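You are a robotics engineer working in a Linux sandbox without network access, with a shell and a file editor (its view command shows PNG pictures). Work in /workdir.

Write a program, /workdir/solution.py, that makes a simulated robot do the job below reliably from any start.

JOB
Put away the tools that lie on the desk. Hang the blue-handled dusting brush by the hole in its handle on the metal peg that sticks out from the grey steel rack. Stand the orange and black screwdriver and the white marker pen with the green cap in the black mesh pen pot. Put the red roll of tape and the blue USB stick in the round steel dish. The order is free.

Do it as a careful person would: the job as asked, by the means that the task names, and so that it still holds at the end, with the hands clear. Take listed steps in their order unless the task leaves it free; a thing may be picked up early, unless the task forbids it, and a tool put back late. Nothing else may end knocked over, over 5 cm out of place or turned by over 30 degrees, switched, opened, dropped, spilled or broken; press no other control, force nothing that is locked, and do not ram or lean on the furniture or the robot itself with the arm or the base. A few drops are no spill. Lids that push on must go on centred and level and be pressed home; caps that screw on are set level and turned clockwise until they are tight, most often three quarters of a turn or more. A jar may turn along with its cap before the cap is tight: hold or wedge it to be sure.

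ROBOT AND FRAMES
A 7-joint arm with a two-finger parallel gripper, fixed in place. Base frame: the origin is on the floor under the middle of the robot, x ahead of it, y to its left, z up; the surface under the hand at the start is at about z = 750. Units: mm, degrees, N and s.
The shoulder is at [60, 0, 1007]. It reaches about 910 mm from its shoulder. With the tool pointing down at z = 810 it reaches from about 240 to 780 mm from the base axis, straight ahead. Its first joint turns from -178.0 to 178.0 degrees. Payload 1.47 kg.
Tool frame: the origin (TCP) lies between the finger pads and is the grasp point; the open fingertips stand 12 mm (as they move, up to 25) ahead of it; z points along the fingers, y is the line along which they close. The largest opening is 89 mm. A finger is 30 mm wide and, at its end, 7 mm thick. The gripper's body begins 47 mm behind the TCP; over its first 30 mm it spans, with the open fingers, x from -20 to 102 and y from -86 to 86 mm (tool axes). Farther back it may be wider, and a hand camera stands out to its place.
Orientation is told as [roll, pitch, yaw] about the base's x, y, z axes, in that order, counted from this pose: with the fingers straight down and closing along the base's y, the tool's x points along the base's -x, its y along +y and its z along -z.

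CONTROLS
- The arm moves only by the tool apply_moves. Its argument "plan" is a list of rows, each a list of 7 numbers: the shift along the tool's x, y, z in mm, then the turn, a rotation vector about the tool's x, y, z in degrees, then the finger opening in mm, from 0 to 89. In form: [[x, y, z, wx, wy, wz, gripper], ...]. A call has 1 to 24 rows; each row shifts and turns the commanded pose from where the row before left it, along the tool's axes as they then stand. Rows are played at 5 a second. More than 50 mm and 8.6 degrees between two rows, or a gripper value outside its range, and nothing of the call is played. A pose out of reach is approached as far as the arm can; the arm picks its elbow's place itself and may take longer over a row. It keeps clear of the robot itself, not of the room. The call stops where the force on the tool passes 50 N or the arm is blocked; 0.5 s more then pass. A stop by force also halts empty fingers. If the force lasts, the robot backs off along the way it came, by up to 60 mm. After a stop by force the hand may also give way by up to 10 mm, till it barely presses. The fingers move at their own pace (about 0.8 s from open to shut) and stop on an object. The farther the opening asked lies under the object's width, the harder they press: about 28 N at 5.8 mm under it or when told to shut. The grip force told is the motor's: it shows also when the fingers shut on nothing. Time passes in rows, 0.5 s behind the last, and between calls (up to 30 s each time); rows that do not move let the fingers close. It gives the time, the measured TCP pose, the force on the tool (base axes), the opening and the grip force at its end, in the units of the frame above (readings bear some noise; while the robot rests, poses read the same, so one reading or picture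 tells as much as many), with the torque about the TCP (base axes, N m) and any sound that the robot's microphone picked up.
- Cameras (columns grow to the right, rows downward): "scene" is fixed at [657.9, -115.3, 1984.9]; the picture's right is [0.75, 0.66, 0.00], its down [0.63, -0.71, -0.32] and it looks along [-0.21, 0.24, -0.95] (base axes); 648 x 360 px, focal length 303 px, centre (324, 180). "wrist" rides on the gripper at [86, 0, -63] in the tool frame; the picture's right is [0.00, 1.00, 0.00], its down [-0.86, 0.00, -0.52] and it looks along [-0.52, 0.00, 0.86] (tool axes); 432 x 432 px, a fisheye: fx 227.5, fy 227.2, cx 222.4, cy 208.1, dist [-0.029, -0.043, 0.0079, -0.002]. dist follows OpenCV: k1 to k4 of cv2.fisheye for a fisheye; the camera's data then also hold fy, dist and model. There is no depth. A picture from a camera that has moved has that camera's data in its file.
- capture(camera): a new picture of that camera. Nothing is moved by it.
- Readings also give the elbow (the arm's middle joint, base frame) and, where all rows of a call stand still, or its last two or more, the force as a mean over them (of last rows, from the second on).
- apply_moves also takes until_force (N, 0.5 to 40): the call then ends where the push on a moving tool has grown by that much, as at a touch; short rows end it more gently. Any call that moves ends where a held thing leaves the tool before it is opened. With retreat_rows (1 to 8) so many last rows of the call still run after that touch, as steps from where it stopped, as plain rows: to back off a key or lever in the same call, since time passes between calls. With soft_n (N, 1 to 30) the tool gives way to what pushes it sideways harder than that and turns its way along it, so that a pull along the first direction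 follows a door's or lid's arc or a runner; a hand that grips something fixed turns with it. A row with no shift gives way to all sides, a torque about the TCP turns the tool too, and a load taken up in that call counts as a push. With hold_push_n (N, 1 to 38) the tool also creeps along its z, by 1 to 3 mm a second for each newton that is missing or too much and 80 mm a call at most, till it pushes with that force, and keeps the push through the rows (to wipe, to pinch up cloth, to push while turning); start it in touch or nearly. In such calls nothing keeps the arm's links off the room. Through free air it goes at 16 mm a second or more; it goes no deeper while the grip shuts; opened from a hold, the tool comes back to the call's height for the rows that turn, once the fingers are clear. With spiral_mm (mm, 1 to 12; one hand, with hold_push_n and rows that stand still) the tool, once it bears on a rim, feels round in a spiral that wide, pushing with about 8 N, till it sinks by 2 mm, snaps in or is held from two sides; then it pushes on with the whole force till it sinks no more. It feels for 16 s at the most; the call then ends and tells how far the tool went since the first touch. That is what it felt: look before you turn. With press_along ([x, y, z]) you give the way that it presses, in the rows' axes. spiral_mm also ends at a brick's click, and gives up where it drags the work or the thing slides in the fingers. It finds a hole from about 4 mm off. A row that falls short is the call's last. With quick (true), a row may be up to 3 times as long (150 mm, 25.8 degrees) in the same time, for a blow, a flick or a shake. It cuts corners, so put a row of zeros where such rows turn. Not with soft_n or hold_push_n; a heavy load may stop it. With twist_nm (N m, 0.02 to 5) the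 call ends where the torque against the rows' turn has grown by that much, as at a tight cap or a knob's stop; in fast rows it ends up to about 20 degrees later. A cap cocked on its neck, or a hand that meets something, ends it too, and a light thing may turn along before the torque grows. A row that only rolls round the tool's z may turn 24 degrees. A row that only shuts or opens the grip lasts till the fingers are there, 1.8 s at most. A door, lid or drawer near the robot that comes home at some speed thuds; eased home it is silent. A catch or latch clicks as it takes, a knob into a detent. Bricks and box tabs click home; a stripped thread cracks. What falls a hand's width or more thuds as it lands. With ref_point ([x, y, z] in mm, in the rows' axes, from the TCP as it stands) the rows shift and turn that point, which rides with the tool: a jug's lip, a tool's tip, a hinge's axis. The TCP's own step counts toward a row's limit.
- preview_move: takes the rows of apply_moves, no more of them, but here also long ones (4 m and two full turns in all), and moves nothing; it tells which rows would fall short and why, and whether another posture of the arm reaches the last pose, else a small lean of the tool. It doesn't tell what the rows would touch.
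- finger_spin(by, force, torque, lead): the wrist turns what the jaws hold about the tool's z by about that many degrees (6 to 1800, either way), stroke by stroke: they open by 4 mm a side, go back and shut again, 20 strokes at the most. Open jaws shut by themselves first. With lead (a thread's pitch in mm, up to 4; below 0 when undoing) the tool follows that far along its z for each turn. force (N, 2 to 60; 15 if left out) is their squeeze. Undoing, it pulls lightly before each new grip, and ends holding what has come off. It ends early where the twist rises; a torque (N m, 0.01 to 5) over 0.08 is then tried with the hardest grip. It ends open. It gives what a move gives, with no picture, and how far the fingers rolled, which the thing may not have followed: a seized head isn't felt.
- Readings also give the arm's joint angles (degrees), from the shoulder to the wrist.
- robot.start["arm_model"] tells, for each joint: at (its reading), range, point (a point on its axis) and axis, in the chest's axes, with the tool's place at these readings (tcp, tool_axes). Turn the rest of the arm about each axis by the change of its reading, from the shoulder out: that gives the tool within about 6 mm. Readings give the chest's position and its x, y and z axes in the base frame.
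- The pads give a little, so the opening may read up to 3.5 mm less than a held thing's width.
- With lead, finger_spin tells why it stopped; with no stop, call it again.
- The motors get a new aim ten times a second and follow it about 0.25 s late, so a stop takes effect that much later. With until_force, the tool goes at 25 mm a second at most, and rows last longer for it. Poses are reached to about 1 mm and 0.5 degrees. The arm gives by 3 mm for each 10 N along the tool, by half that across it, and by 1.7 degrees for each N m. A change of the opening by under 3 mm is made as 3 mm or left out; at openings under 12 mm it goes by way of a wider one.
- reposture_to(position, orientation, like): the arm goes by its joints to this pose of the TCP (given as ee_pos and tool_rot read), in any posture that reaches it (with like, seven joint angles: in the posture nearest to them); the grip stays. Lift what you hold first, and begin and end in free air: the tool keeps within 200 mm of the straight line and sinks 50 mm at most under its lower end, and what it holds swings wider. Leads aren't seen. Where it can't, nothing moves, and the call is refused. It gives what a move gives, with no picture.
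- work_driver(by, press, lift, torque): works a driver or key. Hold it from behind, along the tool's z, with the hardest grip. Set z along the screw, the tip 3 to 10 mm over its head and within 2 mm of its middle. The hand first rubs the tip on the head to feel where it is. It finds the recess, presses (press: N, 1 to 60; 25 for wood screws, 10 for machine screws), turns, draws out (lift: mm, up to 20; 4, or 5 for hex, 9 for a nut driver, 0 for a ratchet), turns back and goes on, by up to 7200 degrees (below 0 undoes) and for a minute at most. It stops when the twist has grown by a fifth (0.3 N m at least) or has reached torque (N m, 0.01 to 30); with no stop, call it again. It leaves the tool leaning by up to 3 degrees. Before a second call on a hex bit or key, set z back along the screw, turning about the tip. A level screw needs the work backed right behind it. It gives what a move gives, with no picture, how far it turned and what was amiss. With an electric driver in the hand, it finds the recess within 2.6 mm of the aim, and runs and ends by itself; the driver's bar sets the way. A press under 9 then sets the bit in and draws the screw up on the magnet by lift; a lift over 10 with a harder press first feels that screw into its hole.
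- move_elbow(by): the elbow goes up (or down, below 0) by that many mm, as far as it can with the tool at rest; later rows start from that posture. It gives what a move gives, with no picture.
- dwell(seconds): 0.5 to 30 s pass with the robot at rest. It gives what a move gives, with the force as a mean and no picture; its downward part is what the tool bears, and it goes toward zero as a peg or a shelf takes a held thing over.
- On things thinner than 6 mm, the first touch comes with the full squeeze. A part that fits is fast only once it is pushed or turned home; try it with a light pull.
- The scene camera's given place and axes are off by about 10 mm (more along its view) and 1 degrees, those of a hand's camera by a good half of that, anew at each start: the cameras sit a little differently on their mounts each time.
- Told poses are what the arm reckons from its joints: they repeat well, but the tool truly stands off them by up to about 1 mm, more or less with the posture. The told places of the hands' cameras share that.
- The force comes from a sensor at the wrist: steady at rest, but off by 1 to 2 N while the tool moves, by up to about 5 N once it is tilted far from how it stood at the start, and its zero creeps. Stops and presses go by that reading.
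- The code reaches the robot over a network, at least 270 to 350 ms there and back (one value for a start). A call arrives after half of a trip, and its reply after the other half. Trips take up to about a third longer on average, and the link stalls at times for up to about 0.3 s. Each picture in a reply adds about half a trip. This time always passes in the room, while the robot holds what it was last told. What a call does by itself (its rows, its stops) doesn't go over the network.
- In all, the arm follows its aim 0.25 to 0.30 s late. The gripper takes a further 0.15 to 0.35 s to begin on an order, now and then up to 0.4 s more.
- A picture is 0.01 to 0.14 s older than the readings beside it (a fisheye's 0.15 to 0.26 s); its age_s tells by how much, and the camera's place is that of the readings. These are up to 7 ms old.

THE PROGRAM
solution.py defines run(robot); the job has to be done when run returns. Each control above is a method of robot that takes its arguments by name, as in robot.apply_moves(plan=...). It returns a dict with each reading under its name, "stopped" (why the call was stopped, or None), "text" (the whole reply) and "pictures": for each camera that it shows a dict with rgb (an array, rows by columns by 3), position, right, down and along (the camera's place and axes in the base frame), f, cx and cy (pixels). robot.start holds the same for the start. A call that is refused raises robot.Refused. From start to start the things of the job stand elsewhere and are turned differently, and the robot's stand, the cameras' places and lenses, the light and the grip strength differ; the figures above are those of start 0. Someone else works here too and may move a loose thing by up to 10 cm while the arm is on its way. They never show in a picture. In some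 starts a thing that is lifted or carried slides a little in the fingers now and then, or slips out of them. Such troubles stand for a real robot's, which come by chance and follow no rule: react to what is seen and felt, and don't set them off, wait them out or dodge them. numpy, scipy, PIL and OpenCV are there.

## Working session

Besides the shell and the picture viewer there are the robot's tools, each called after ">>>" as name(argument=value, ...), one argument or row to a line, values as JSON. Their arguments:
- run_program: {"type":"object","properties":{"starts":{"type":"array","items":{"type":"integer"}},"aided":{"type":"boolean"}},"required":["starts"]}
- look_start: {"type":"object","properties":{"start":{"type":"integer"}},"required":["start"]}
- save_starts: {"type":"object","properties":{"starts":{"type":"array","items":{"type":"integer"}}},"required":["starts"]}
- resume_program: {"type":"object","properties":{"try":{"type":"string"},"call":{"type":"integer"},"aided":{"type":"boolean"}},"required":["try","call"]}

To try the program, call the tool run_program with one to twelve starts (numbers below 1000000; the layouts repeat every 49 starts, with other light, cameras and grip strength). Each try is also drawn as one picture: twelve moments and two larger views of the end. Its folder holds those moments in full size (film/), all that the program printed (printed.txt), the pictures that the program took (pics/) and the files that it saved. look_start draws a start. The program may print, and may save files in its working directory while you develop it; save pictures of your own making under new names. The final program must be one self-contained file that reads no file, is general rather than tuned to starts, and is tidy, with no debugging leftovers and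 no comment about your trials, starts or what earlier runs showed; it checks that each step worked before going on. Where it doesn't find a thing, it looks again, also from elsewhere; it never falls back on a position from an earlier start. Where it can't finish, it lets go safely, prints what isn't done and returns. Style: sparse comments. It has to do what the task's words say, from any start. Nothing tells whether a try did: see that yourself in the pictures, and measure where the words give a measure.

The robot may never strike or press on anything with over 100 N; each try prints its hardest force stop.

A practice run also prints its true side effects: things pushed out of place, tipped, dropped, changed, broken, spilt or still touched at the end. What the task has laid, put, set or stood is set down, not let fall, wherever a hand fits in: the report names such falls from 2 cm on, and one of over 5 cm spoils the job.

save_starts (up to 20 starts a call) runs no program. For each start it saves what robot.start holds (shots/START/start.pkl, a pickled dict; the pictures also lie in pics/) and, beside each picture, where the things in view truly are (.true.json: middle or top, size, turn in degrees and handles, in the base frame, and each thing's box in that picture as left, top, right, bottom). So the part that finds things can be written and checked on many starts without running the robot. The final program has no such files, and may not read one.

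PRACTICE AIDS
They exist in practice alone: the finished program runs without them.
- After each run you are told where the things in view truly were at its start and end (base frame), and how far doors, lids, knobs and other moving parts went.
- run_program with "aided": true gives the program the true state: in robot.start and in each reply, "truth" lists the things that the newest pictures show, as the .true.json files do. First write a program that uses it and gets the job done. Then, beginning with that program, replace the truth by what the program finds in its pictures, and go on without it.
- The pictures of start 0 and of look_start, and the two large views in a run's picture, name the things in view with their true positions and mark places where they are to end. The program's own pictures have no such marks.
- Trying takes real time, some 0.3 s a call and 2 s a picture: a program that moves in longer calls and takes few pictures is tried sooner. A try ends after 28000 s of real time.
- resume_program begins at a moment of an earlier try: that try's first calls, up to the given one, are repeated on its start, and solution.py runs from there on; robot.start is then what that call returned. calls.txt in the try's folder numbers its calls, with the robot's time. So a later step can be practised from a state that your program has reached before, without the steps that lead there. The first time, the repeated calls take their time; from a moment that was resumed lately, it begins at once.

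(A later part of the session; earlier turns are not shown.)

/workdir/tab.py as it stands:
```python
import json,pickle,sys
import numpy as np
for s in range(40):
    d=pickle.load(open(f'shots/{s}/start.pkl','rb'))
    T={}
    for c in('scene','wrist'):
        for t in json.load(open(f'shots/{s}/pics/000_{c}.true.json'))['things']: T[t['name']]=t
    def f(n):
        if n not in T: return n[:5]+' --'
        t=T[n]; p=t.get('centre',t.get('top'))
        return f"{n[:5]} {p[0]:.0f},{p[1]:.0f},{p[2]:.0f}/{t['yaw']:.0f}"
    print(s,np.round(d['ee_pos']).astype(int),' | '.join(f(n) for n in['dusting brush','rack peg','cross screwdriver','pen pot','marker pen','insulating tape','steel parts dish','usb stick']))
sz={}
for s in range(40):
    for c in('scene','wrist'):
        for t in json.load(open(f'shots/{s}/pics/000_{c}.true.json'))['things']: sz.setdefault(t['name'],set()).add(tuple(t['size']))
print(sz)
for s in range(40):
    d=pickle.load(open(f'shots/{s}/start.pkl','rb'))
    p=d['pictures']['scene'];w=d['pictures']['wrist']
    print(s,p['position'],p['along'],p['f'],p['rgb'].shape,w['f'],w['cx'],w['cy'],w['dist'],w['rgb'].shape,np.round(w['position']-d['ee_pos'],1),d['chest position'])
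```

```bash
cd /workdir && ls && ls src runs && cat src/base0.py src/kin0.py
```

```text
cam0.py
mo.py
mont.py
pics
runs
shots
solution.py
src
start0
t2.py
t3.py
t4.py
t5.py
t6.py
t7.py
t8.py
tab.py
v
runs:
002_start1
004_start0
005_start0
006_start0
007_start0
008_start0
009_start0
010_start0
011_start0

src:
base0.py
cam0.py
e1.py
e2.py
e3.py
e4.py
e5.py
e6.py
exp_common.py
kin0.py
import numpy as np, cv2, pickle, time
from scipy.spatial.transform import Rotation as Rot
np.set_printoptions(precision=2,suppress=True,linewidth=200)
FLIP=np.diag([-1.,1,-1]); Z=np.array([0,0,1.])
def unit(v):
    v=np.asarray(v,float); return v/np.linalg.norm(v)
def rot(axis,deg): return Rot.from_rotvec(unit(axis)*np.radians(deg)).as_matrix()
def pose(r): return np.array(r['ee_pos'],float),Rot.from_euler('xyz',r['tool_rot'],degrees=True).as_matrix()@FLIP
def frame(z,xh):
    z=unit(z); x=unit(np.asarray(xh,float)-z*np.dot(xh,z)); return np.c_[x,np.cross(z,x),z]
def hd(a): return np.array([np.cos(np.radians(a)),np.sin(np.radians(a)),0])
class Arm:
    def __init__(s,robot):
        s.robot=robot; s.r=robot.start; s.grip=89; s.log=[]
        print({k:type(v).__name__ for k,v in s.r.items()})
    def rows(s,wps,step=45,turn=8):
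        p,R=pose(s.r); out=[]
        for p1,R1 in wps:
            p1=np.asarray(p1,float)
            rv=Rot.from_matrix(R.T@R1).as_rotvec()
            n=int(max(1,np.ceil(np.linalg.norm(p1-p)/step),np.ceil(np.degrees(np.linalg.norm(rv))/turn)))
            d=(p1-p)/n
            for i in range(n):
                out.append([*map(float,R.T@d),*map(float,np.degrees(rv)/n),float(s.grip)])
                R=R@Rot.from_rotvec(rv/n).as_matrix()
            p=p1
        return out
    def go(s,*wps,step=45,turn=8,**kw):
        rows=s.rows(wps,step,turn)
        for i in range(0,len(rows),24):
            s.r=s.robot.apply_moves(plan=rows[i:i+24],**kw)
            if s.r['stopped']: print('STOP',s.r['stopped']); break
        p,R=pose(s.r)
        print('t',s.r['time'],'p',p,'err',p-wps[-1][0],'rot %.2f'%np.degrees(Rot.from_matrix(R.T@wps[-1][1]).magnitude()),'q',s.r['joint angles'],'F',s.r['contact_force'],'w',s.r['grip_width'],list(s.r.get('pictures',{})))
        return s.r
    def close(s,w):
        s.grip=w; s.r=s.robot.apply_moves(plan=[[0,0,0,0,0,0,w]]*2); print('grip',s.r['grip_width'],s.r['finger_force'],s.r['contact_force'],s.r['torque'],s.r['ee_pos'])
    def snap(s,cam='wrist',tag=''):
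        r=s.robot.capture(camera=cam); s.log.append((tag,cam,{k:v for k,v in r.items()},s.r['ee_pos'],s.r['tool_rot'])); return r
    def save(s): pickle.dump(s.log,open('log.pkl','wb'))
class Kin:
    def __init__(s,start):
        m=start['arm_model']; o=np.array(start['chest position'],float)
        s.at=np.array(m['at']); s.lo,s.hi=np.array(m['range']).T
        s.pt=np.array(m['point'])+o; s.ax=np.array([unit(a) for a in m['axis']])
        u,_,vt=np.linalg.svd(np.array(m['tool_axes']).T); s.R0=u@vt; s.p0=np.array(m['tcp'])+o
        s.K=np.array([np.cross(np.eye(3),a) for a in s.ax])
    def fk(s,q):
        d=np.radians(np.atleast_2d(q)-s.at); n=len(d)
        R=np.tile(np.eye(3),(n,1,1)); t=np.zeros((n,3)); P=np.zeros((n,7,3)); A=np.zeros((n,7,3))
        for j in range(7):
            P[:,j]=R@s.pt[j]+t; A[:,j]=R@s.ax[j]
            R=R@(np.eye(3)+np.sin(d[:,j])[:,None,None]*s.K[j]+(1-np.cos(d[:,j]))[:,None,None]*(s.K[j]@s.K[j]))
            t=P[:,j]-R@s.pt[j]
        return R@s.p0+t,R@s.R0,P,A
    def ik(s,p,R,q,iters=40,pull=0.15):
        q=np.array(np.atleast_2d(q),float)
        for it in range(iters):
            pc,Rc,P,A=s.fk(q)
            e=np.c_[(p-pc)/300,Rot.from_matrix(R@Rc.transpose(0,2,1)).as_rotvec()]
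            J=np.concatenate([np.cross(A,pc[:,None]-P)/300,A],2).transpose(0,2,1)
            Ji=J.transpose(0,2,1)@np.linalg.inv(J@J.transpose(0,2,1)+(0.01 if it<iters-8 else 0.0005)*np.eye(6))
            g=np.zeros_like(q); g[:,2]=-q[:,2]
            g+=4*(np.maximum(0,s.lo+25-q)-np.maximum(0,q-s.hi+25))
            g=np.radians(g)[...,None]*(pull if it<iters-8 else 0)
            dq=np.degrees((Ji@(e[...,None]-J@g)+g)[...,0])
            q=np.clip(q+dq*np.minimum(1,25/(np.abs(dq).max(1,keepdims=True)+1e-9)),s.lo,s.hi)
        return q,np.linalg.norm(e,axis=1)*300
    def solve(s,p,R,j6=1):
        az=np.degrees(np.arctan2(p[1],p[0]-60))
        seeds=np.array([[az,0,0,110,0,60*j6,j7] for j7 in(-120,0,120)])
        q,e=s.ik(np.array(p,float),R,seeds,60); i=np.argmin(e+0.003*np.abs(q[:,[2,4,6]]).sum(1)); return q[i],e[i]
def rpy(R): return Rot.from_matrix(R@FLIP).as_euler('xyz',degrees=True)
def jump(a,p,R,j6=1):
    q,e=a.kin.solve(p,R,j6); t=a.r['time']; t0=time.time()
    try: a.r=a.robot.reposture_to(position=[float(x) for x in p],orientation=[float(x) for x in rpy(R)],like=[float(x) for x in q])
    except a.robot.Refused as ex: print('REFUSED',ex); return
    pp,RR=pose(a.r)
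    print('jump dt %.1f real %.1f'%(a.r['time']-t,time.time()-t0),'e %.1f'%e,'want',q.round(),'got',np.round(a.r['joint angles']),'err',pp-p,'%.2f'%np.degrees(Rot.from_matrix(RR.T@R).magnitude()),'fk',a.kin.fk(a.r['joint angles'])[0][0]-pp,a.r['stopped'])
def settle(a,t=0.5):
    p0,R0=pose(a.r); a.r=a.robot.dwell(seconds=t); p,R=pose(a.r); print('  settle',p-p0,'%.2f'%np.degrees(Rot.from_matrix(R0.T@R).magnitude()),a.r['contact_force'],a.r['torque'])
CAM=np.array([86,0,-63.])
def camat(c,target,up):
    al=unit(np.array(target,float)-c); upv=unit(np.array(up,float)-al*np.dot(up,al))
    z=0.856*al+0.517*upv; R=frame(z,upv); return c-R@CAM,R
```

```bash
cd /workdir && cat src/cam0.py src/exp_common.py src/e5.py src/e6.py; cat runs/011_start0/printed.txt
```

```text
np.set_printoptions(precision=2,suppress=True,linewidth=200)
class View:
    def __init__(s,pic,fix=np.zeros(6)):
        s.pic=pic; s.rgb=pic['rgb']; s.p0=np.array(pic['position'],float)
        u,_,vt=np.linalg.svd(np.c_[pic['right'],pic['down'],pic['along']]); s.R0=u@vt
        s.f=np.array([pic['f'],pic.get('fy',pic['f'])]); s.c=np.array([pic['cx'],pic['cy']]); s.k=pic.get('dist')
        s.set(fix)
    def set(s,fix):
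        s.p=s.p0+s.R0@fix[:3]; s.R=s.R0@Rot.from_rotvec(np.radians(fix[3:6])).as_matrix()
        if len(fix)>6:
            pic=s.pic
            s.f=np.array([pic['f'],pic['fy']])+fix[6]; s.c=np.array([pic['cx'],pic['cy']])+fix[7:9]
    def proj(s,P):
        q=(np.asarray(P,float)-s.p)@s.R
        r=np.hypot(q[...,0],q[...,1])+1e-9
        if s.k is None: return q[...,:2]/q[...,2:]*s.f+s.c
        t=np.minimum(np.arctan2(r,q[...,2]),1.4); t2=t*t;k=s.k
        td=t*(1+t2*(k[0]+t2*(k[1]+t2*(k[2]+t2*k[3]))))
        return q[...,:2]*(td/r)[...,None]*s.f+s.c
    def ray(s,px):
        m=(np.asarray(px,float)-s.c)/s.f
        td=np.linalg.norm(m,axis=-1)+1e-9
        if s.k is None: t=np.arctan(td)
        else:
            t=td.copy();k=s.k
            for _ in range(12):
                t2=t*t; t=np.minimum(td/(1+t2*(k[0]+t2*(k[1]+t2*(k[2]+t2*k[3])))),1.4)
        d=np.concatenate([m*(np.sin(t)/td)[...,None],np.cos(t)[...,None]],-1)
        return d@s.R.T
    def hit(s,px,z):
        d=s.ray(px); return s.p+d*((z-s.p[2])/d[...,2])[...,None]
    def warp(s,o,ex,ey,w,h):
        g=np.asarray(o,float)+np.arange(w)[None,:,None]*ex+np.arange(h)[:,None,None]*ey
        px=s.proj(g).astype(np.float32)
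        return cv2.remap(s.rgb,px[...,0],px[...,1],cv2.INTER_CUBIC),px
def tri(vs,pxs):
    A=np.zeros((3,3));b=np.zeros(3)
    for v,px in zip(vs,pxs):
        d=v.ray(np.array(px,float)); M=np.eye(3)-np.outer(d,d); A+=M;b+=M@v.p
    return np.linalg.solve(A,b)
from scipy.ndimage import map_coordinates
FIX=np.array([-0.14,-1.13,-8.1,0.07,0.1,0.04])
MOUNT=Rot.from_euler('xyz',[-31.05,0,90],degrees=True).as_matrix(); CAMP=np.array([86.2,0,-63.2])
def look(a):
    a.r=a.robot.dwell(seconds=0.5); return View(a.snap()['pictures']['wrist'],FIX)
def tool_of(w):
    R=w.R0@MOUNT.T; return w.p0-R@CAMP,R
def circle_fit(w,img,c,ex,ey,r,span):
    th=np.linspace(0,2*np.pi,48,endpoint=False); ring=np.cos(th)[:,None]*ex+np.sin(th)[:,None]*ey
    for step in(span/8,span/50):
        g=np.arange(-8,9)*step; C=c+g[:,None,None]*ex+g[None,:,None]*ey
        def S(rr):
            px=w.proj(C[:,:,None]+rr*ring); return map_coordinates(img,[px[...,1],px[...,0]],order=1)
        sc=np.sqrt(np.maximum(S(r-.45)-S(r+.45),0)).mean(2); i,j=np.unravel_index(sc.argmax(),sc.shape); c=C[i,j]
    return c,sc.max()
def hole_of(w,guess):
    p,R=tool_of(w); im=w.rgb.astype(float); bl=im[...,0]-im[...,2]
    best=max((circle_fit(w,bl,p+R@guess,R[:,0],R[:,1],r,6)+(r,) for r in np.arange(3.9,5.2,.05)),key=lambda t:t[1])
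    return R.T@(best[0]-p),round(best[2],2)
def run(robot):
    a=Arm(robot); a.kin=Kin(robot.start)
    v=hd(45);u=hd(-45);peg=np.array([332,446,1124.])
    b=np.array([382,142,0.]); R=frame(-Z,-u)
    a.grip=70
    a.go((b+950*Z,R)); a.go((b+820*Z,R))
    r=robot.dwell(seconds=1); p0,R0=pose(r); c=np.zeros(3)
    for d in [[.3,0,0]]*6+[[-.3,0,0]]*6+[[0,.3,0]]*6+[[0,0,0]]*3+[[0,0,1]]*4:
        c+=d; r=robot.apply_moves(plan=[[*d,0,0,0,70]]+[[0,0,0,0,0,0,70]]*3); p,Rr=pose(r)
        print(c,R0.T@(p-p0)-c,np.degrees(Rot.from_matrix(R0.T@Rr).as_rotvec()))
    a.r=r
    def brush():
        t=[t for t in robot.capture(camera='wrist')['truth'] if t['name']=='dusting brush'][0]; return np.array([*t['centre'][:2],0]),hd(t['yaw'])
    import io,contextlib
    for s in [-115,-100,-85,-70,-62,-55,-50,-46,-42,-38,-34,-28,-20,-10,0,10,25,40,60,80,100]:
        with contextlib.redirect_stdout(io.StringIO()):
            b,d=brush(); R=frame(-Z,-d)
            a.go((b+s*d+777*Z,R),step=20); a.close(0); w=a.r['grip_width']; f=a.r['contact_force']; a.close(70)
        print(s,w,f,b[:2])
def run(robot):
    import io,contextlib
    a=Arm(robot); a.kin=Kin(robot.start)
    v=hd(45);u=hd(-45)
    b=np.array([382,142,0.]); R=frame(-Z,-u)
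    a.grip=70
    a.go((b+950*Z,R)); a.go((b+820*Z,R))
    r=robot.dwell(seconds=1); p0,R0=pose(r); c=0
    for d in [.15]*8:
        c+=d; r=robot.apply_moves(plan=[[0,0,0,0,0,d,70]]+[[0,0,0,0,0,0,70]]*3); p,Rr=pose(r)
        print(round(c,2),R0.T@(p-p0),np.degrees(Rot.from_matrix(R0.T@Rr).as_rotvec()))
    a.r=r
    def brush():
        t=[t for t in robot.capture(camera='wrist')['truth'] if t['name']=='dusting brush'][0]; return np.array([*t['centre'][:2],0]),hd(t['yaw'])
    for s in [-40,-80,15,25,38]:
        with contextlib.redirect_stdout(io.StringIO()):
            b,d=brush(); R=frame(-Z,-d); g=b+s*d+776.5*Z
            a.go((g+20*Z,R),(g,R),step=20); a.close(0); w=a.r['grip_width']
            R2=rot(np.cross(Z,-d),15)@R
            h=(s+112)*np.sin(np.radians(15))
            a.go((g+(h+10)*Z,R)); a.go((g+(h+10)*Z,R2)); a.go((g+(h+4)*Z,R2)); settle(a); F0=a.r['contact_force'][2]
            out=[]
            for k in range(8):
                a.r=robot.apply_moves(plan=[[*(R2.T@(-1.5*Z)),0,0,0,0]]+[[0,0,0,0,0,0,0]]*2); out.append(round(a.r['contact_force'][2]-F0,1))
                if out[-1]>12: break
            a.go((g+(h+10)*Z,R2),(g+(h+10)*Z,R)); a.go((g+2*Z,R),step=10,until_force=6); a.close(70); a.go((g+40*Z,R))
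        print(s,w,out)
{'stopped': 'NoneType', 'text': 'str', 'time': 'float', 'ee_pos': 'list', 'tool_rot': 'list', 'contact_force': 'list', 'mean force': 'list', 'torque': 'list', 'grip_width': 'float', 'finger_force': 'float', 'joint angles': 'list', 'elbow': 'list', 'chest position': 'list', 'chest axes': 'list', 'truth': 'list', 'pictures': 'dict'}
[60.76  0.76 12.  ] 4.45
[ 0.17 -0.33] end -0.1 -3.3:[-0.6  0.2 -2.5] -3.0:[-0.8  0.1 -2.3] -2.4:[-1.   0.1 -2.8] -0.1:[-2.  -0.2 -2.3]
[ 1.49 -0.4 ] end 0.3 -0.2:[-0.2 -0.  -1.4] 0.3:[-1.  -0.1 -3.2]
[-1.22 -0.4 ] end 4.7 3.1:[-1.9  0.2 -1.8] 4.7:[-2.9 -0.1 -0.7]
[ 1.87 -0.26] end 1.4 1.0:[-2.  -0.1 -1.2] 1.4:[-2.4  0.5 -2.4]
[-1.5   0.59] end 10.7 6.5:[-1.  -0.3 -0. ]
[-0.71  0.94] end 4.4 4.3:[-2.  -0.6 -1.3] 4.4:[-3.2 -0.5 -2.3]
[ 0.83 -1.6 ] end 3.5 3.5:[-1.7  0.3 -1.9] 3.5:[-1.3  0.2 -2.8]
[-1.18  1.58] end 5.0 4.6:[-1.2 -0.2 -0.7] 4.8:[-1.6 -0.1 -2.3] 5.0:[-1.9  0.1 -2.7]
[ 0.43 -2.38] end 5.1 4.7:[ 0.2 -0.4 -1.5] 5.1:[-0.5 -1.1 -3. ]
[4.31 0.94] end 2.5 1.7:[ 0.1  0.1 -1. ] 2.3:[-0.1  0.3 -1.7] 2.5:[-1.   0.4 -2.9]
[-3.32 -0.61] end 9.1 9.0:[ 1.3  0.9 -1.6] 9.1:[ 2.5  0.6 -1.8]
[0.59 3.28] end 8.1 6.5:[ 0.2 -0.1 -1.6] 6.9:[-0.3 -0.1 -2.9] 8.1:[-0.  -0.3 -3. ]
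[ 0.26 -3.09] end 9.2 8.8:[-0.3 -0.2 -1.2] 9.2:[-0.5 -0.1 -2.7]
[-6.74  0.73] end 10.4
[7.29 0.94] end 5.3 5.1:[-0.2 -0.1 -0.7] 5.3:[-0.4 -0.  -3. ]
(array([59.38,  2.5 , 12.  ]), np.float64(4.35))
```

```bash
cd /workdir && tail -45 solution.py; cat runs/011_start0/calls.txt | head -30; ls runs/011_start0 runs/011_start0/pics runs/010_start0/pics; cat mo.py; python3 tab.py | head -30
```

```text
    for v,px in zip(vs,pxs):
        d=v.ray(np.array(px,float)); M=np.eye(3)-np.outer(d,d); A+=M;b+=M@v.p
    return np.linalg.solve(A,b)
from scipy.ndimage import map_coordinates
FIX=np.array([-0.14,-1.13,-8.1,0.07,0.1,0.04])
MOUNT=Rot.from_euler('xyz',[-31.05,0,90],degrees=True).as_matrix(); CAMP=np.array([86.2,0,-63.2])
def look(a):
    a.r=a.robot.dwell(seconds=0.5); return View(a.snap()['pictures']['wrist'],FIX)
def tool_of(w):
    R=w.R0@MOUNT.T; return w.p0-R@CAMP,R
def circle_fit(w,img,c,ex,ey,r,span):
    th=np.linspace(0,2*np.pi,48,endpoint=False); ring=np.cos(th)[:,None]*ex+np.sin(th)[:,None]*ey
    for step in(span/8,span/50):
        g=np.arange(-8,9)*step; C=c+g[:,None,None]*ex+g[None,:,None]*ey
        def S(rr):
            px=w.proj(C[:,:,None]+rr*ring); return map_coordinates(img,[px[...,1],px[...,0]],order=1)
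        sc=np.sqrt(np.maximum(S(r-.45)-S(r+.45),0)).mean(2); i,j=np.unravel_index(sc.argmax(),sc.shape); c=C[i,j]
    return c,sc.max()
def hole_of(w,guess):
    p,R=tool_of(w); im=w.rgb.astype(float); bl=im[...,0]-im[...,2]
    best=max((circle_fit(w,bl,p+R@guess,R[:,0],R[:,1],r,6)+(r,) for r in np.arange(3.9,5.2,.05)),key=lambda t:t[1])
    return R.T@(best[0]-p),round(best[2],2)
def run(robot):
    r=robot.dwell(seconds=0.5)
    robot.start=r
    a=Arm(robot); a.grip=0
    v=hd(45);u=hd(-45)
    R=frame(v-Z,Z); D=np.array([.47,-.27,1.08])
    tip=np.array([299.33,412.18,1139.42])
    h,rad=hole_of(look(a),[61,1,12]); print(h,rad); hole=h+[0,0,7]
    def at():
        p,Rr=pose(a.r); return R.T@(p+D+Rr@hole-tip)
    def mv(d,**kw):
        dd=np.round(np.array(d)-at()); n=int(max(1,abs(dd).max()/kw.pop('step',20)))
        a.r=robot.apply_moves(plan=[[*(dd/n),0,0,0,0]]*n+[[0,0,0,0,0,0,0]]*3,**kw)
    for dx,dy in[(0,0),(1,0),(-1,0),(2,0),(-2,0),(0,1),(0,-1),(0,2),(0,-2),(4,0),(-4,0),(0,4),(0,-4),(-8,0),(7,0)]:
        mv([dx,dy,-10]); F0=np.array(a.r['contact_force']); s=at(); out=[]
        for k in range(20):
            a.r=robot.apply_moves(plan=[[0,0,1,0,0,0,0]]+[[0,0,0,0,0,0,0]]*2); F=R.T@(np.array(a.r['contact_force'])-F0)
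            if np.linalg.norm(F)>0.7: out.append(f'{at()[2]:.1f}:{F.round(1)}')
            if np.linalg.norm(F)>3: break
        print(s[:2],'end %.1f'%at()[2],*out[-4:]); a.snap()
        mv([*at()[:2],-10])
    print(hole_of(look(a),[61,1,12]))
    a.save()
1 2.4 s apply_moves
2 4.0 s apply_moves
3 5.8 s apply_moves
4 7.7 s apply_moves
5 9.0 s apply_moves
6 10.4 s dwell
7 10.7 s capture
8 12.6 s apply_moves
9 16.0 s apply_moves
10 17.6 s apply_moves
11 18.6 s apply_moves
12 19.9 s dwell
13 20.2 s capture
14 21.7 s apply_moves
15 23.0 s dwell
16 23.3 s capture
17 24.6 s apply_moves
18 25.9 s dwell
19 26.2 s capture
20 27.6 s apply_moves
21 28.9 s dwell
22 30.2 s dwell
23 30.5 s capture
24 32.5 s apply_moves
25 34.0 s apply_moves
26 35.4 s apply_moves
27 36.8 s apply_moves
28 38.2 s apply_moves
29 39.6 s apply_moves
30 41.0 s apply_moves
runs/010_start0/pics:
000_scene.json
000_scene.png
000_wrist.json
000_wrist.png
008_wrist.json
008_wrist.png
016_wrist.json
016_wrist.png
020_wrist.json
020_wrist.png
023_wrist.json
023_wrist.png

runs/011_start0:
calls.txt
film
film.png
log.pkl
pics
printed.txt
solution.py

runs/011_start0/pics:
029_wrist.json
029_wrist.png
044_wrist.json
044_wrist.png
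061_wrist.json
061_wrist.png
084_wrist.json
084_wrist.png
102_wrist.json
102_wrist.png
130_wrist.json
130_wrist.png
151_wrist.json
151_wrist.png
172_wrist.json
172_wrist.png
195_wrist.json
195_wrist.png
216_wrist.json
216_wrist.png
234_wrist.json
234_wrist.png
259_wrist.json
259_wrist.png
284_wrist.json
284_wrist.png
309_wrist.json
309_wrist.png
334_wrist.json
334_wrist.png
355_wrist.json
355_wrist.png
358_wrist.json
358_wrist.png
import sys,glob,cv2,numpy as np
# usage: mo.py out cols scale files...
out,cols,sc=sys.argv[1],int(sys.argv[2]),float(sys.argv[3])
ims=[]
for f in sys.argv[4:]:
    im=cv2.imread(f); im=cv2.resize(im,None,fx=sc,fy=sc,interpolation=cv2.INTER_CUBIC if sc>1 else cv2.INTER_AREA)
    cv2.putText(im,f.split('/')[-1][:-4],(4,14),0,0.5,(0,255,255),1); ims.append(im)
H=max(i.shape[0] for i in ims);W=max(i.shape[1] for i in ims)
ims=[cv2.copyMakeBorder(i,0,H-i.shape[0],0,W-i.shape[1],0) for i in ims]
while len(ims)%cols: ims.append(np.zeros_like(ims[0]))
cv2.imwrite(out,np.vstack([np.hstack(ims[i:i+cols]) for i in range(0,len(ims),cols)]))
0 [ 282  151 1282] dusti 382,142,758/-45 | rack  332,446,1124/-45 | cross 547,-75,765/-57 | pen p 568,102,799/-159 | marke 740,-209,759/69 | insul 635,-15,759/80 | steel 534,371,771/-45 | usb s 513,173,754/22
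1 [ 292  132 1305] dusti 392,111,758/-66 | rack  332,446,1124/-45 | cross 576,-43,765/-81 | pen p 624,123,799/-161 | marke 715,-179,759/-29 | insul 777,-102,759/-88 | steel 534,371,771/-45 | usb s 483,236,754/90
2 [ 305 -100 1314] dusti 370,-220,758/-90 | rack  550,30,1124/-90 | cross 404,-498,765/89 | pen p 500,-356,799/-65 | marke 453,-581,759/83 | insul 520,-500,759/-90 | steel 640,-165,771/-90 | usb s 467,-144,754/178
3 [ 317  -48 1279] dusti 439,154,758/-43 | rack  403,446,1124/-45 | cross 640,-82,765/154 | pen p 704,138,799/-98 | marke 733,-5,759/84 | insul 786,-152,759/54 | steel 604,371,771/-45 | usb s 554,238,754/103
4 [ 412   41 1250] dusti 434,-186,758/-79 | rack  600,80,1124/-90 | cross 450,-422,765/100 | pen p 587,-248,799/94 | marke 544,-647,759/73 | insul 439,-576,759/-89 | steel 690,-115,771/-90 | usb s 518,-126,754/-102
5 [ 293 -130 1294] dusti 405,229,758/-60 | rack  368,481,1124/-45 | cross 661,-67,765/-103 | pen p 604,143,799/-125 | marke 799,-106,759/-139 | insul 721,85,759/-45 | steel 569,407,771/-45 | usb s 542,234,754/-32
6 [ 309  -84 1271] dusti 380,233,758/-109 | rack  368,481,1124/-45 | cross 619,-12,765/-46 | pen p 561,164,799/-28 | marke 822,-79,759/-41 | insul 754,42,759/27 | steel 569,407,771/-45 | usb s 503,215,754/-136
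7 [ 287  143 1300] dusti 410,232,758/-35 | rack  403,516,1124/-45 | cross 812,-92,765/-86 | pen p 604,196,799/36 | marke 636,2,759/165 | insul 765,80,759/173 | steel 604,442,771/-45 | usb s 568,299,754/-91
8 [ 318  -37 1288] dusti 409,275,758/138 | rack  403,516,1124/-45 | cross 709,-44,765/139 | pen p 722,125,799/-30 | marke 521,67,759/-41 | insul 784,0,759/133 | steel 604,442,771/-45 | usb s 499,289,754/178
9 [ 254  298 1254] dusti 351,301,758/-53 | rack  332,516,1124/-45 | cross 477,93,765/142 | pen p 621,210,799/-67 | marke 806,-76,759/88 | insul 748,38,759/164 | steel 534,442,771/-45 | usb s 532,259,754/-93
10 [  90  381 1238] dusti 129,424,758/-39 | rack  156,693,1124/-45 | cross 416,179,765/73 | pen p 380,395,799/88 | marke 538,53,759/-66 | insul 651,108,759/123 | steel 357,619,771/-45 | usb s 202,475,754/-2
11 [ 288  141 1272] dusti 382,212,758/-45 | rack  332,516,1124/-45 | cross 610,-34,765/118 | pen p 539,211,799/43 | marke 607,157,759/-123 | insul 721,21,759/68 | steel 534,442,771/-45 | usb s 450,282,754/102
12 [ 349 -178 1239] dusti 366,-141,758/-88 | rack  550,80,1124/-90 | cross 348,-415,765/-61 | pen p 488,-298,799/35 | marke 445,-650,759/-43 | insul 479,-504,759/124 | steel 640,-115,771/-90 | usb s 442,-149,754/-48
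13 [ 398  262 1193] dusti 371,257,758/122 | rack  332,516,1124/-45 | cross 635,-64,765/-45 | pen p 569,127,799/-139 | marke 788,-40,759/41 | insul 655,35,759/-105 | steel 534,442,771/-45 | usb s 538,233,754/128
14 [ 231  222 1287] dusti 488,177,758/-45 | rack  438,481,1124/-45 | cross 643,-35,765/122 | pen p 607,200,799/-33 | marke 825,-34,759/-12 | insul 671,108,759/-134 | steel 640,407,771/-45 | usb s 492,239,754/-45
15 [ 368   85 1257] dusti 383,-101,758/-175 | rack  550,80,1124/-90 | cross 449,-341,765/89 | pen p 531,-340,799/-15 | marke 455,-567,759/-138 | insul 333,-375,759/-3 | steel 640,-115,771/-90 | usb s 398,-273,754/115
16 [ 321  -11 1318] dusti 477,203,758/-45 | rack  368,481,1124/-45 | cross 679,-107,765/147 | pen p 653,152,799/-124 | marke 774,33,759/-52 | insul 561,-2,759/-52 | steel 569,407,771/-45 | usb s 560,248,754/-161
17 [ 373   79 1221] dusti 341,308,758/-153 | rack  332,516,1124/-45 | cross 543,37,765/119 | pen p 577,215,799/-94 | marke 670,-116,759/89 | insul 793,-45,759/-35 | steel 534,442,771/-45 | usb s 474,276,754/-45
18 [ 155  280 1307] dusti 370,200,758/-35 | rack  332,446,1124/-45 | cross 559,-49,765/-45 | pen p 616,145,799/-110 | marke 690,29,759/-65 | insul 747,-106,759/136 | steel 534,371,771/-45 | usb s 487,250,754/-151
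19 [ 389   46 1224] dusti 396,284,758/-147 | rack  368,481,1124/-45 | cross 689,-150,765/132 | pen p 544,35,799/-122 | marke 615,184,759/149 | insul 827,-82,759/52 | steel 569,407,771/-45 | usb s 494,207,754/57
20 [ 177  371 1242] dusti 401,151,758/-55 | rack  368,481,1124/-45 | cross 709,-107,765/-130 | pen p 595,137,799/-20 | marke 725,70,759/165 | insul 627,-44,759/111 | steel 569,407,771/-45 | usb s 493,202,754/-7
21 [ 303  106 1277] dusti 376,180,758/-50 | rack  332,516,1124/-45 | cross 636,-89,765/143 | pen p 554,223,799/127 | marke 512,44,759/-94 | insul 658,136,759/-88 | steel 534,442,771/-45 | usb s 412,313,754/-171
22 [ 318  -33 1285] dusti 452,183,758/-68 | rack  403,516,1124/-45 | cross 752,-21,765/-124 | pen p 664,248,799/-16 | marke 791,-86,759/53 | insul 702,110,759/-142 | steel 604,442,771/-45 | usb s 523,351,754/18
23 [ 382  238 1194] dusti 164,429,758/156 | rack  155,693,1124/-45 | cross 414,210,765/143 | pen p 444,325,799/-152 | marke 612,72,759/-6 | insul 534,237,759/29 | steel 357,619,771/-45 | usb s 242,530,754/95
24 [ 383  -84 1238] dusti 463,271,758/133 | rack  403,516,1124/-45 | cross 668,156,765/-136 | pen p 651,250,799/-46 | marke 767,-62,759/-137 | insul 682,-31,759/153 | steel 605,442,771/-45 | usb s 499,365,754/40
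25 [ 387  257 1244] dusti 96,405,758/134 | rack  85,693,1124/-45 | cross 366,119,765/-37 | pen p 358,406,799/59 | marke 431,197,759/-19 | insul 571,121,759/167 | steel 286,619,771/-45 | usb s 232,482,754/44
26 [ 235  217 1274] dusti 421,287,758/-43 | rack  403,516,1124/-45 | cross 640,35,765/130 | pen p 660,179,799/-167 | marke 757,-98,759/63 | insul 849,-1,759/-69 | steel 604,442,771/-45 | usb s 546,319,754/-12
27 [ 437 -162 1217] dusti 370,251,758/-49 | rack  368,481,1124/-45 | cross 756,-132,765/-105 | pen p 632,-51,799/142 | marke 573,37,759/48 | insul 682,53,759/-144 | steel 569,407,771/-45 | usb s 527,174,754/-65
28 [ 287  142 1310] dusti 419,262,758/39 | rack  403,516,1124/-45 | cross 677,-42,765/-53 | pen p 658,245,799/-98 | marke 832,-39,759/-100 | insul 594,102,759/41 | steel 604,442,771/-45 | usb s 521,227,754/-99
29 [ 350  109 1270] dusti 452,260,758/-45 | rack  403,516,1124/-45 | cross 629,21,765/-45 | pen p 643,166,799/-57 | marke 744,79,759/19 | insul 791,-60,759/-78 | steel 604,442,771/-45 | usb s 548,328,754/121
```

View /workdir/runs/011_start0/film.png

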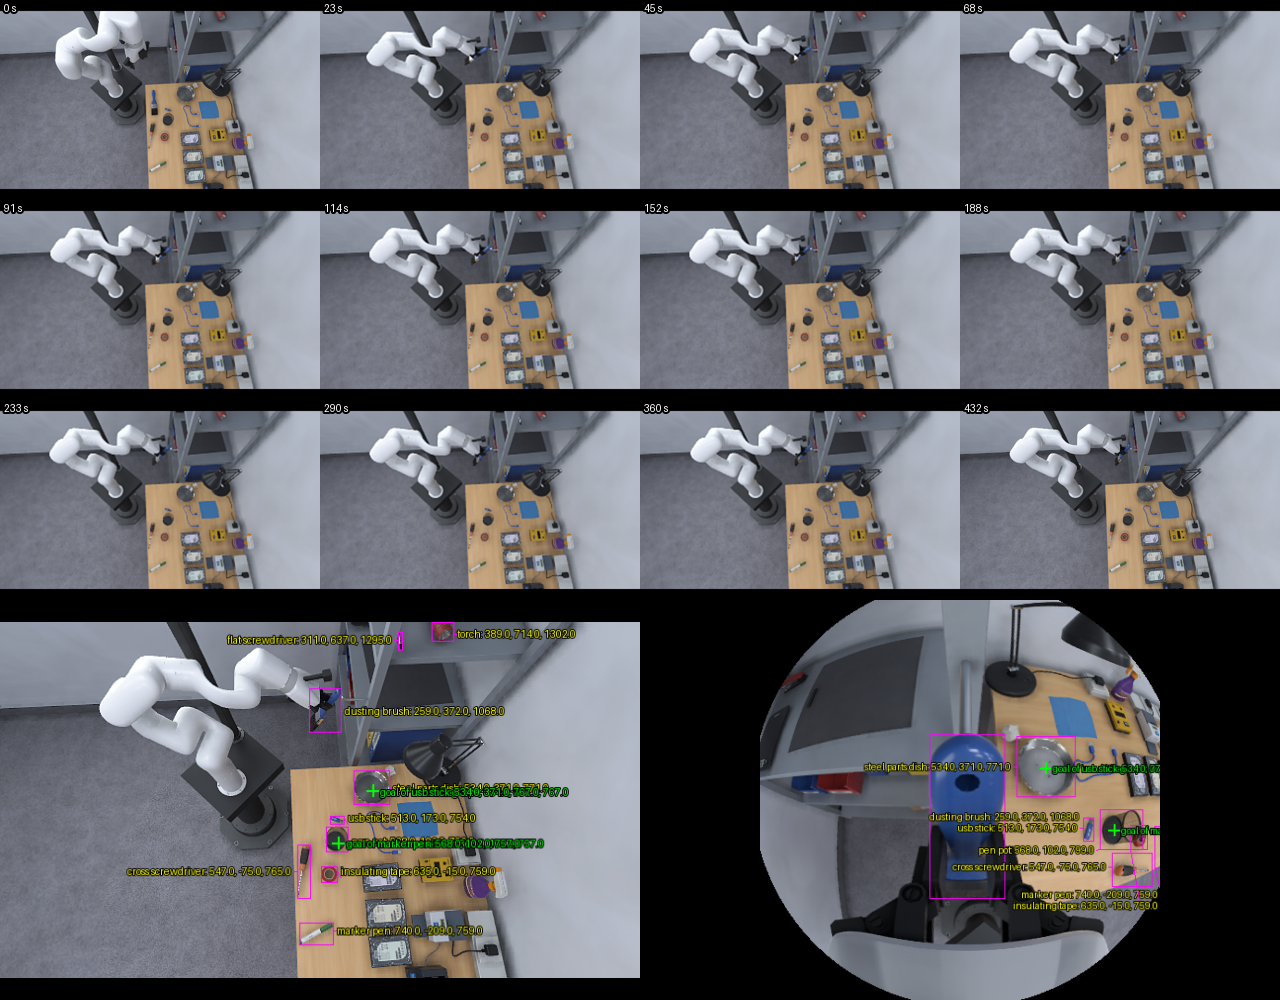

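```bash
cd /workdir && python3 - <<'E'
import cv2,numpy as np,glob
fs=sorted(glob.glob('runs/011_start0/pics/*.png'))
ims=[]
for f in fs[:18]:
    im=cv2.imread(f)[107:207,174:274]; im=cv2.resize(im,None,fx=2.6,fy=2.6,interpolation=cv2.INTER_CUBIC); cv2.putText(im,f[-13:-10],(3,14),0,.5,(0,255,255)); ims.append(im)
while len(ims)%6: ims.append(ims[0]*0)
cv2.imwrite('v/a.png',np.vstack([np.hstack(ims[i:i+6]) for i in range(0,len(ims),6)]))
E
```

```text
(no output)
```

View /workdir/v/a.png

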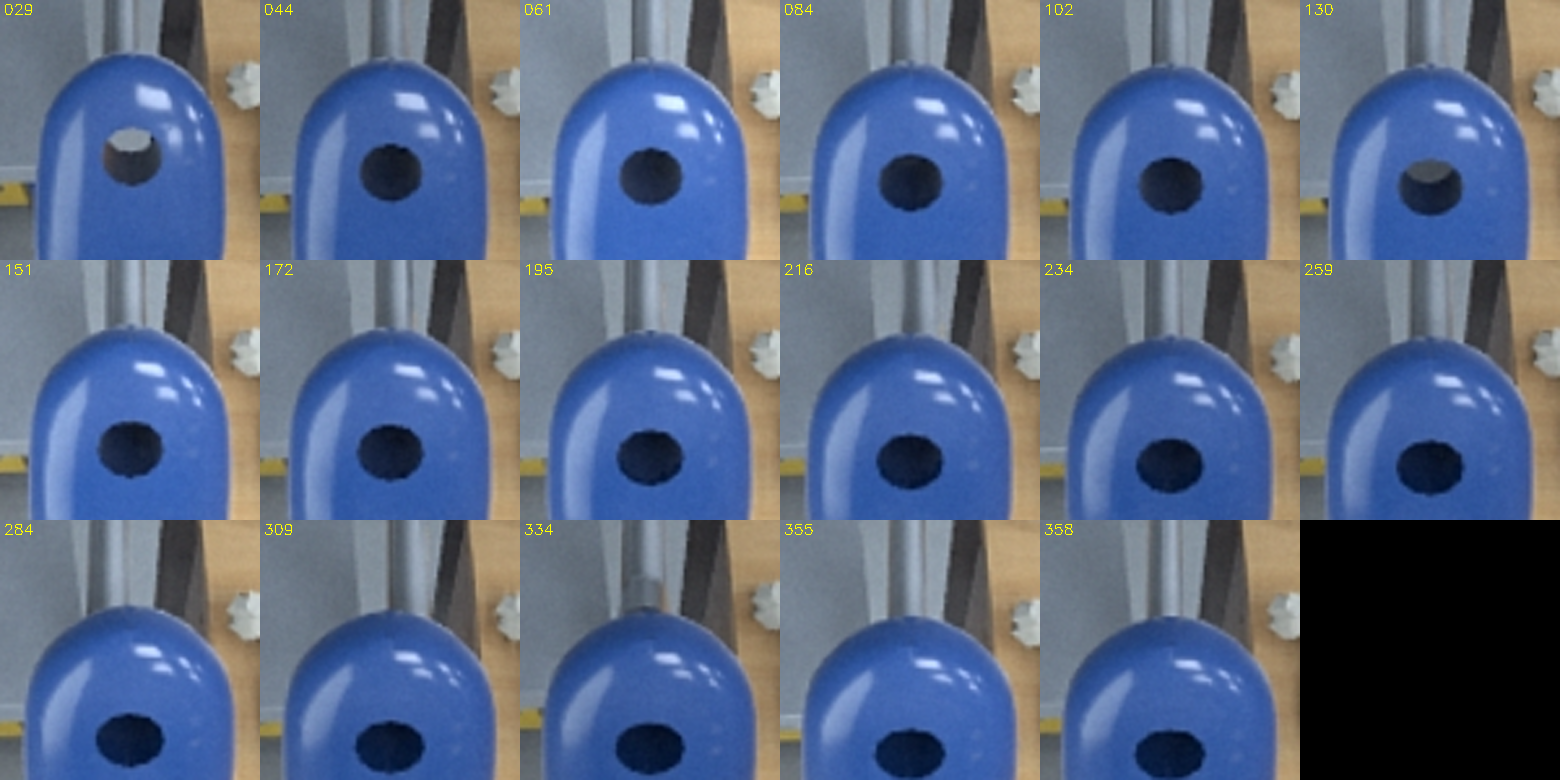

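```bash
cd /workdir && ls runs/005_start0/pics runs/006_start0/pics runs/007_start0/pics v | head -120; cat src/e3.py src/e4.py
```

```text
runs/005_start0/pics:
000_scene.json
000_scene.png
000_wrist.json
000_wrist.png
005_wrist.json
005_wrist.png
010_wrist.json
010_wrist.png
015_wrist.json
015_wrist.png
020_wrist.json
020_wrist.png
025_wrist.json
025_wrist.png
030_wrist.json
030_wrist.png
035_wrist.json
035_wrist.png
040_wrist.json
040_wrist.png
044_wrist.json
044_wrist.png
047_wrist.json
047_wrist.png
051_wrist.json
051_wrist.png
054_wrist.json
054_wrist.png
058_wrist.json
058_wrist.png
062_wrist.json
062_wrist.png
065_wrist.json
065_wrist.png
069_wrist.json
069_wrist.png
070_scene.json
070_scene.png
075_wrist.json
075_wrist.png
079_wrist.json
079_wrist.png
082_wrist.json
082_wrist.png
086_wrist.json
086_wrist.png
090_wrist.json
090_wrist.png
093_wrist.json
093_wrist.png
095_scene.json
095_scene.png

runs/006_start0/pics:
000_scene.json
000_scene.png
000_wrist.json
000_wrist.png
006_wrist.json
006_wrist.png
009_wrist.json
009_wrist.png
013_wrist.json
013_wrist.png
018_wrist.json
018_wrist.png
022_wrist.json
022_wrist.png
026_wrist.json
026_wrist.png
029_wrist.json
029_wrist.png
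033_wrist.json
033_wrist.png

runs/007_start0/pics:
034_wrist.json
034_wrist.png
039_wrist.json
039_wrist.png
042_wrist.json
042_wrist.png
046_wrist.json
046_wrist.png
050_wrist.json
050_wrist.png
053_wrist.json
053_wrist.png
056_wrist.json
056_wrist.png
068_wrist.json
068_wrist.png
081_wrist.json
081_wrist.png
093_wrist.json
093_wrist.png
104_wrist.json
104_wrist.png

v:
a.png
b.png
m_scene.png
m_wrist.png
def run(robot):
    a=Arm(robot); a.kin=Kin(robot.start)
    v=hd(45);u=hd(-45);peg=np.array([332,446,1124.])
    b=np.array([382,142,0.])-40.5*u
    a.grip=50
    a.go((b+950*Z,frame(-Z,-u)))
    a.go((b+800*Z,frame(-Z,-u)))
    a.go((b+776.5*Z,frame(-Z,-u)),step=15,until_force=8)
    a.close(0)
    a.go((b+850*Z,frame(-Z,-u))); print(hole_of(a,look(a),[62,1,12]))
    a.go((b+1000*Z+50*v,frame(-Z,-u)))
    R=frame(v-Z,Z)
    a.go((b+1100*Z+50*v,R))
    tip=peg+0.9*u-47.3*v+13.4*Z; hole=np.array([62,0,19])
    a.go((tip-R@hole-60*R[:,2]+40*u,R))
    ws=[];px=[]
    for d in([0,30,-20],[-25,0,-20],[0,-30,-20]):
        a.go((tip-R@hole+R@d,R)); w=look(a); print(hole_of(a,w,[62,1,12]))
        c,s=circle_fit(w,w.rgb.astype(float).mean(2),tip,R[:,0],R[:,1],4,4); ws.append(w);px.append(w.proj(c)); print(R.T@(c-tip),s)
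    t=tri(ws,px); print('tip',t,R.T@(t-tip),[w.proj(t)-p for w,p in zip(ws,px)])
    a.go((tip-R@hole-14*R[:,2],R))
    a.save()
def run(robot):
    r=robot.dwell(seconds=0.5)
    robot.start=r
    a=Arm(robot); a.grip=0
    v=hd(45);u=hd(-45)
    R=frame(v-Z,Z); D=np.array([.47,-.27,1.08])
    tip=np.array([299.33,412.18,1139.42])
    h,rad=hole_of(look(a),[61,1,12]); print(h,rad); hole=h+[0,0,7]
    def at():
        p,Rr=pose(a.r); return R.T@(p+D+Rr@hole-tip)
    def mv(d,**kw):
        dd=np.round(np.array(d)-at()); n=int(max(1,abs(dd).max()/kw.pop('step',20)))
        a.r=robot.apply_moves(plan=[[*(dd/n),0,0,0,0]]*n+[[0,0,0,0,0,0,0]]*3,**kw)
    for dx,dy in[(0,0),(1,0),(-1,0),(2,0),(-2,0),(0,1),(0,-1),(0,2),(0,-2),(4,0),(-4,0),(0,4),(0,-4),(-8,0),(7,0)]:
        mv([dx,dy,-10]); F0=np.array(a.r['contact_force']); s=at(); out=[]
        for k in range(20):
            a.r=robot.apply_moves(plan=[[0,0,1,0,0,0,0]]+[[0,0,0,0,0,0,0]]*2); F=R.T@(np.array(a.r['contact_force'])-F0)
            if np.linalg.norm(F)>0.7: out.append(f'{at()[2]:.1f}:{F.round(1)}')
            if np.linalg.norm(F)>3: break
        print(s[:2],'end %.1f'%at()[2],*out[-4:]); a.snap()
        mv([*at()[:2],-10])
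    print(hole_of(look(a),[61,1,12]))
    a.save()
```

```bash
cd /workdir && python3 mo.py v/a.png 4 1 runs/005_start0/pics/0{44,47,51,54,58,62,65,69}_wrist.png
```

```text
(no output)
```

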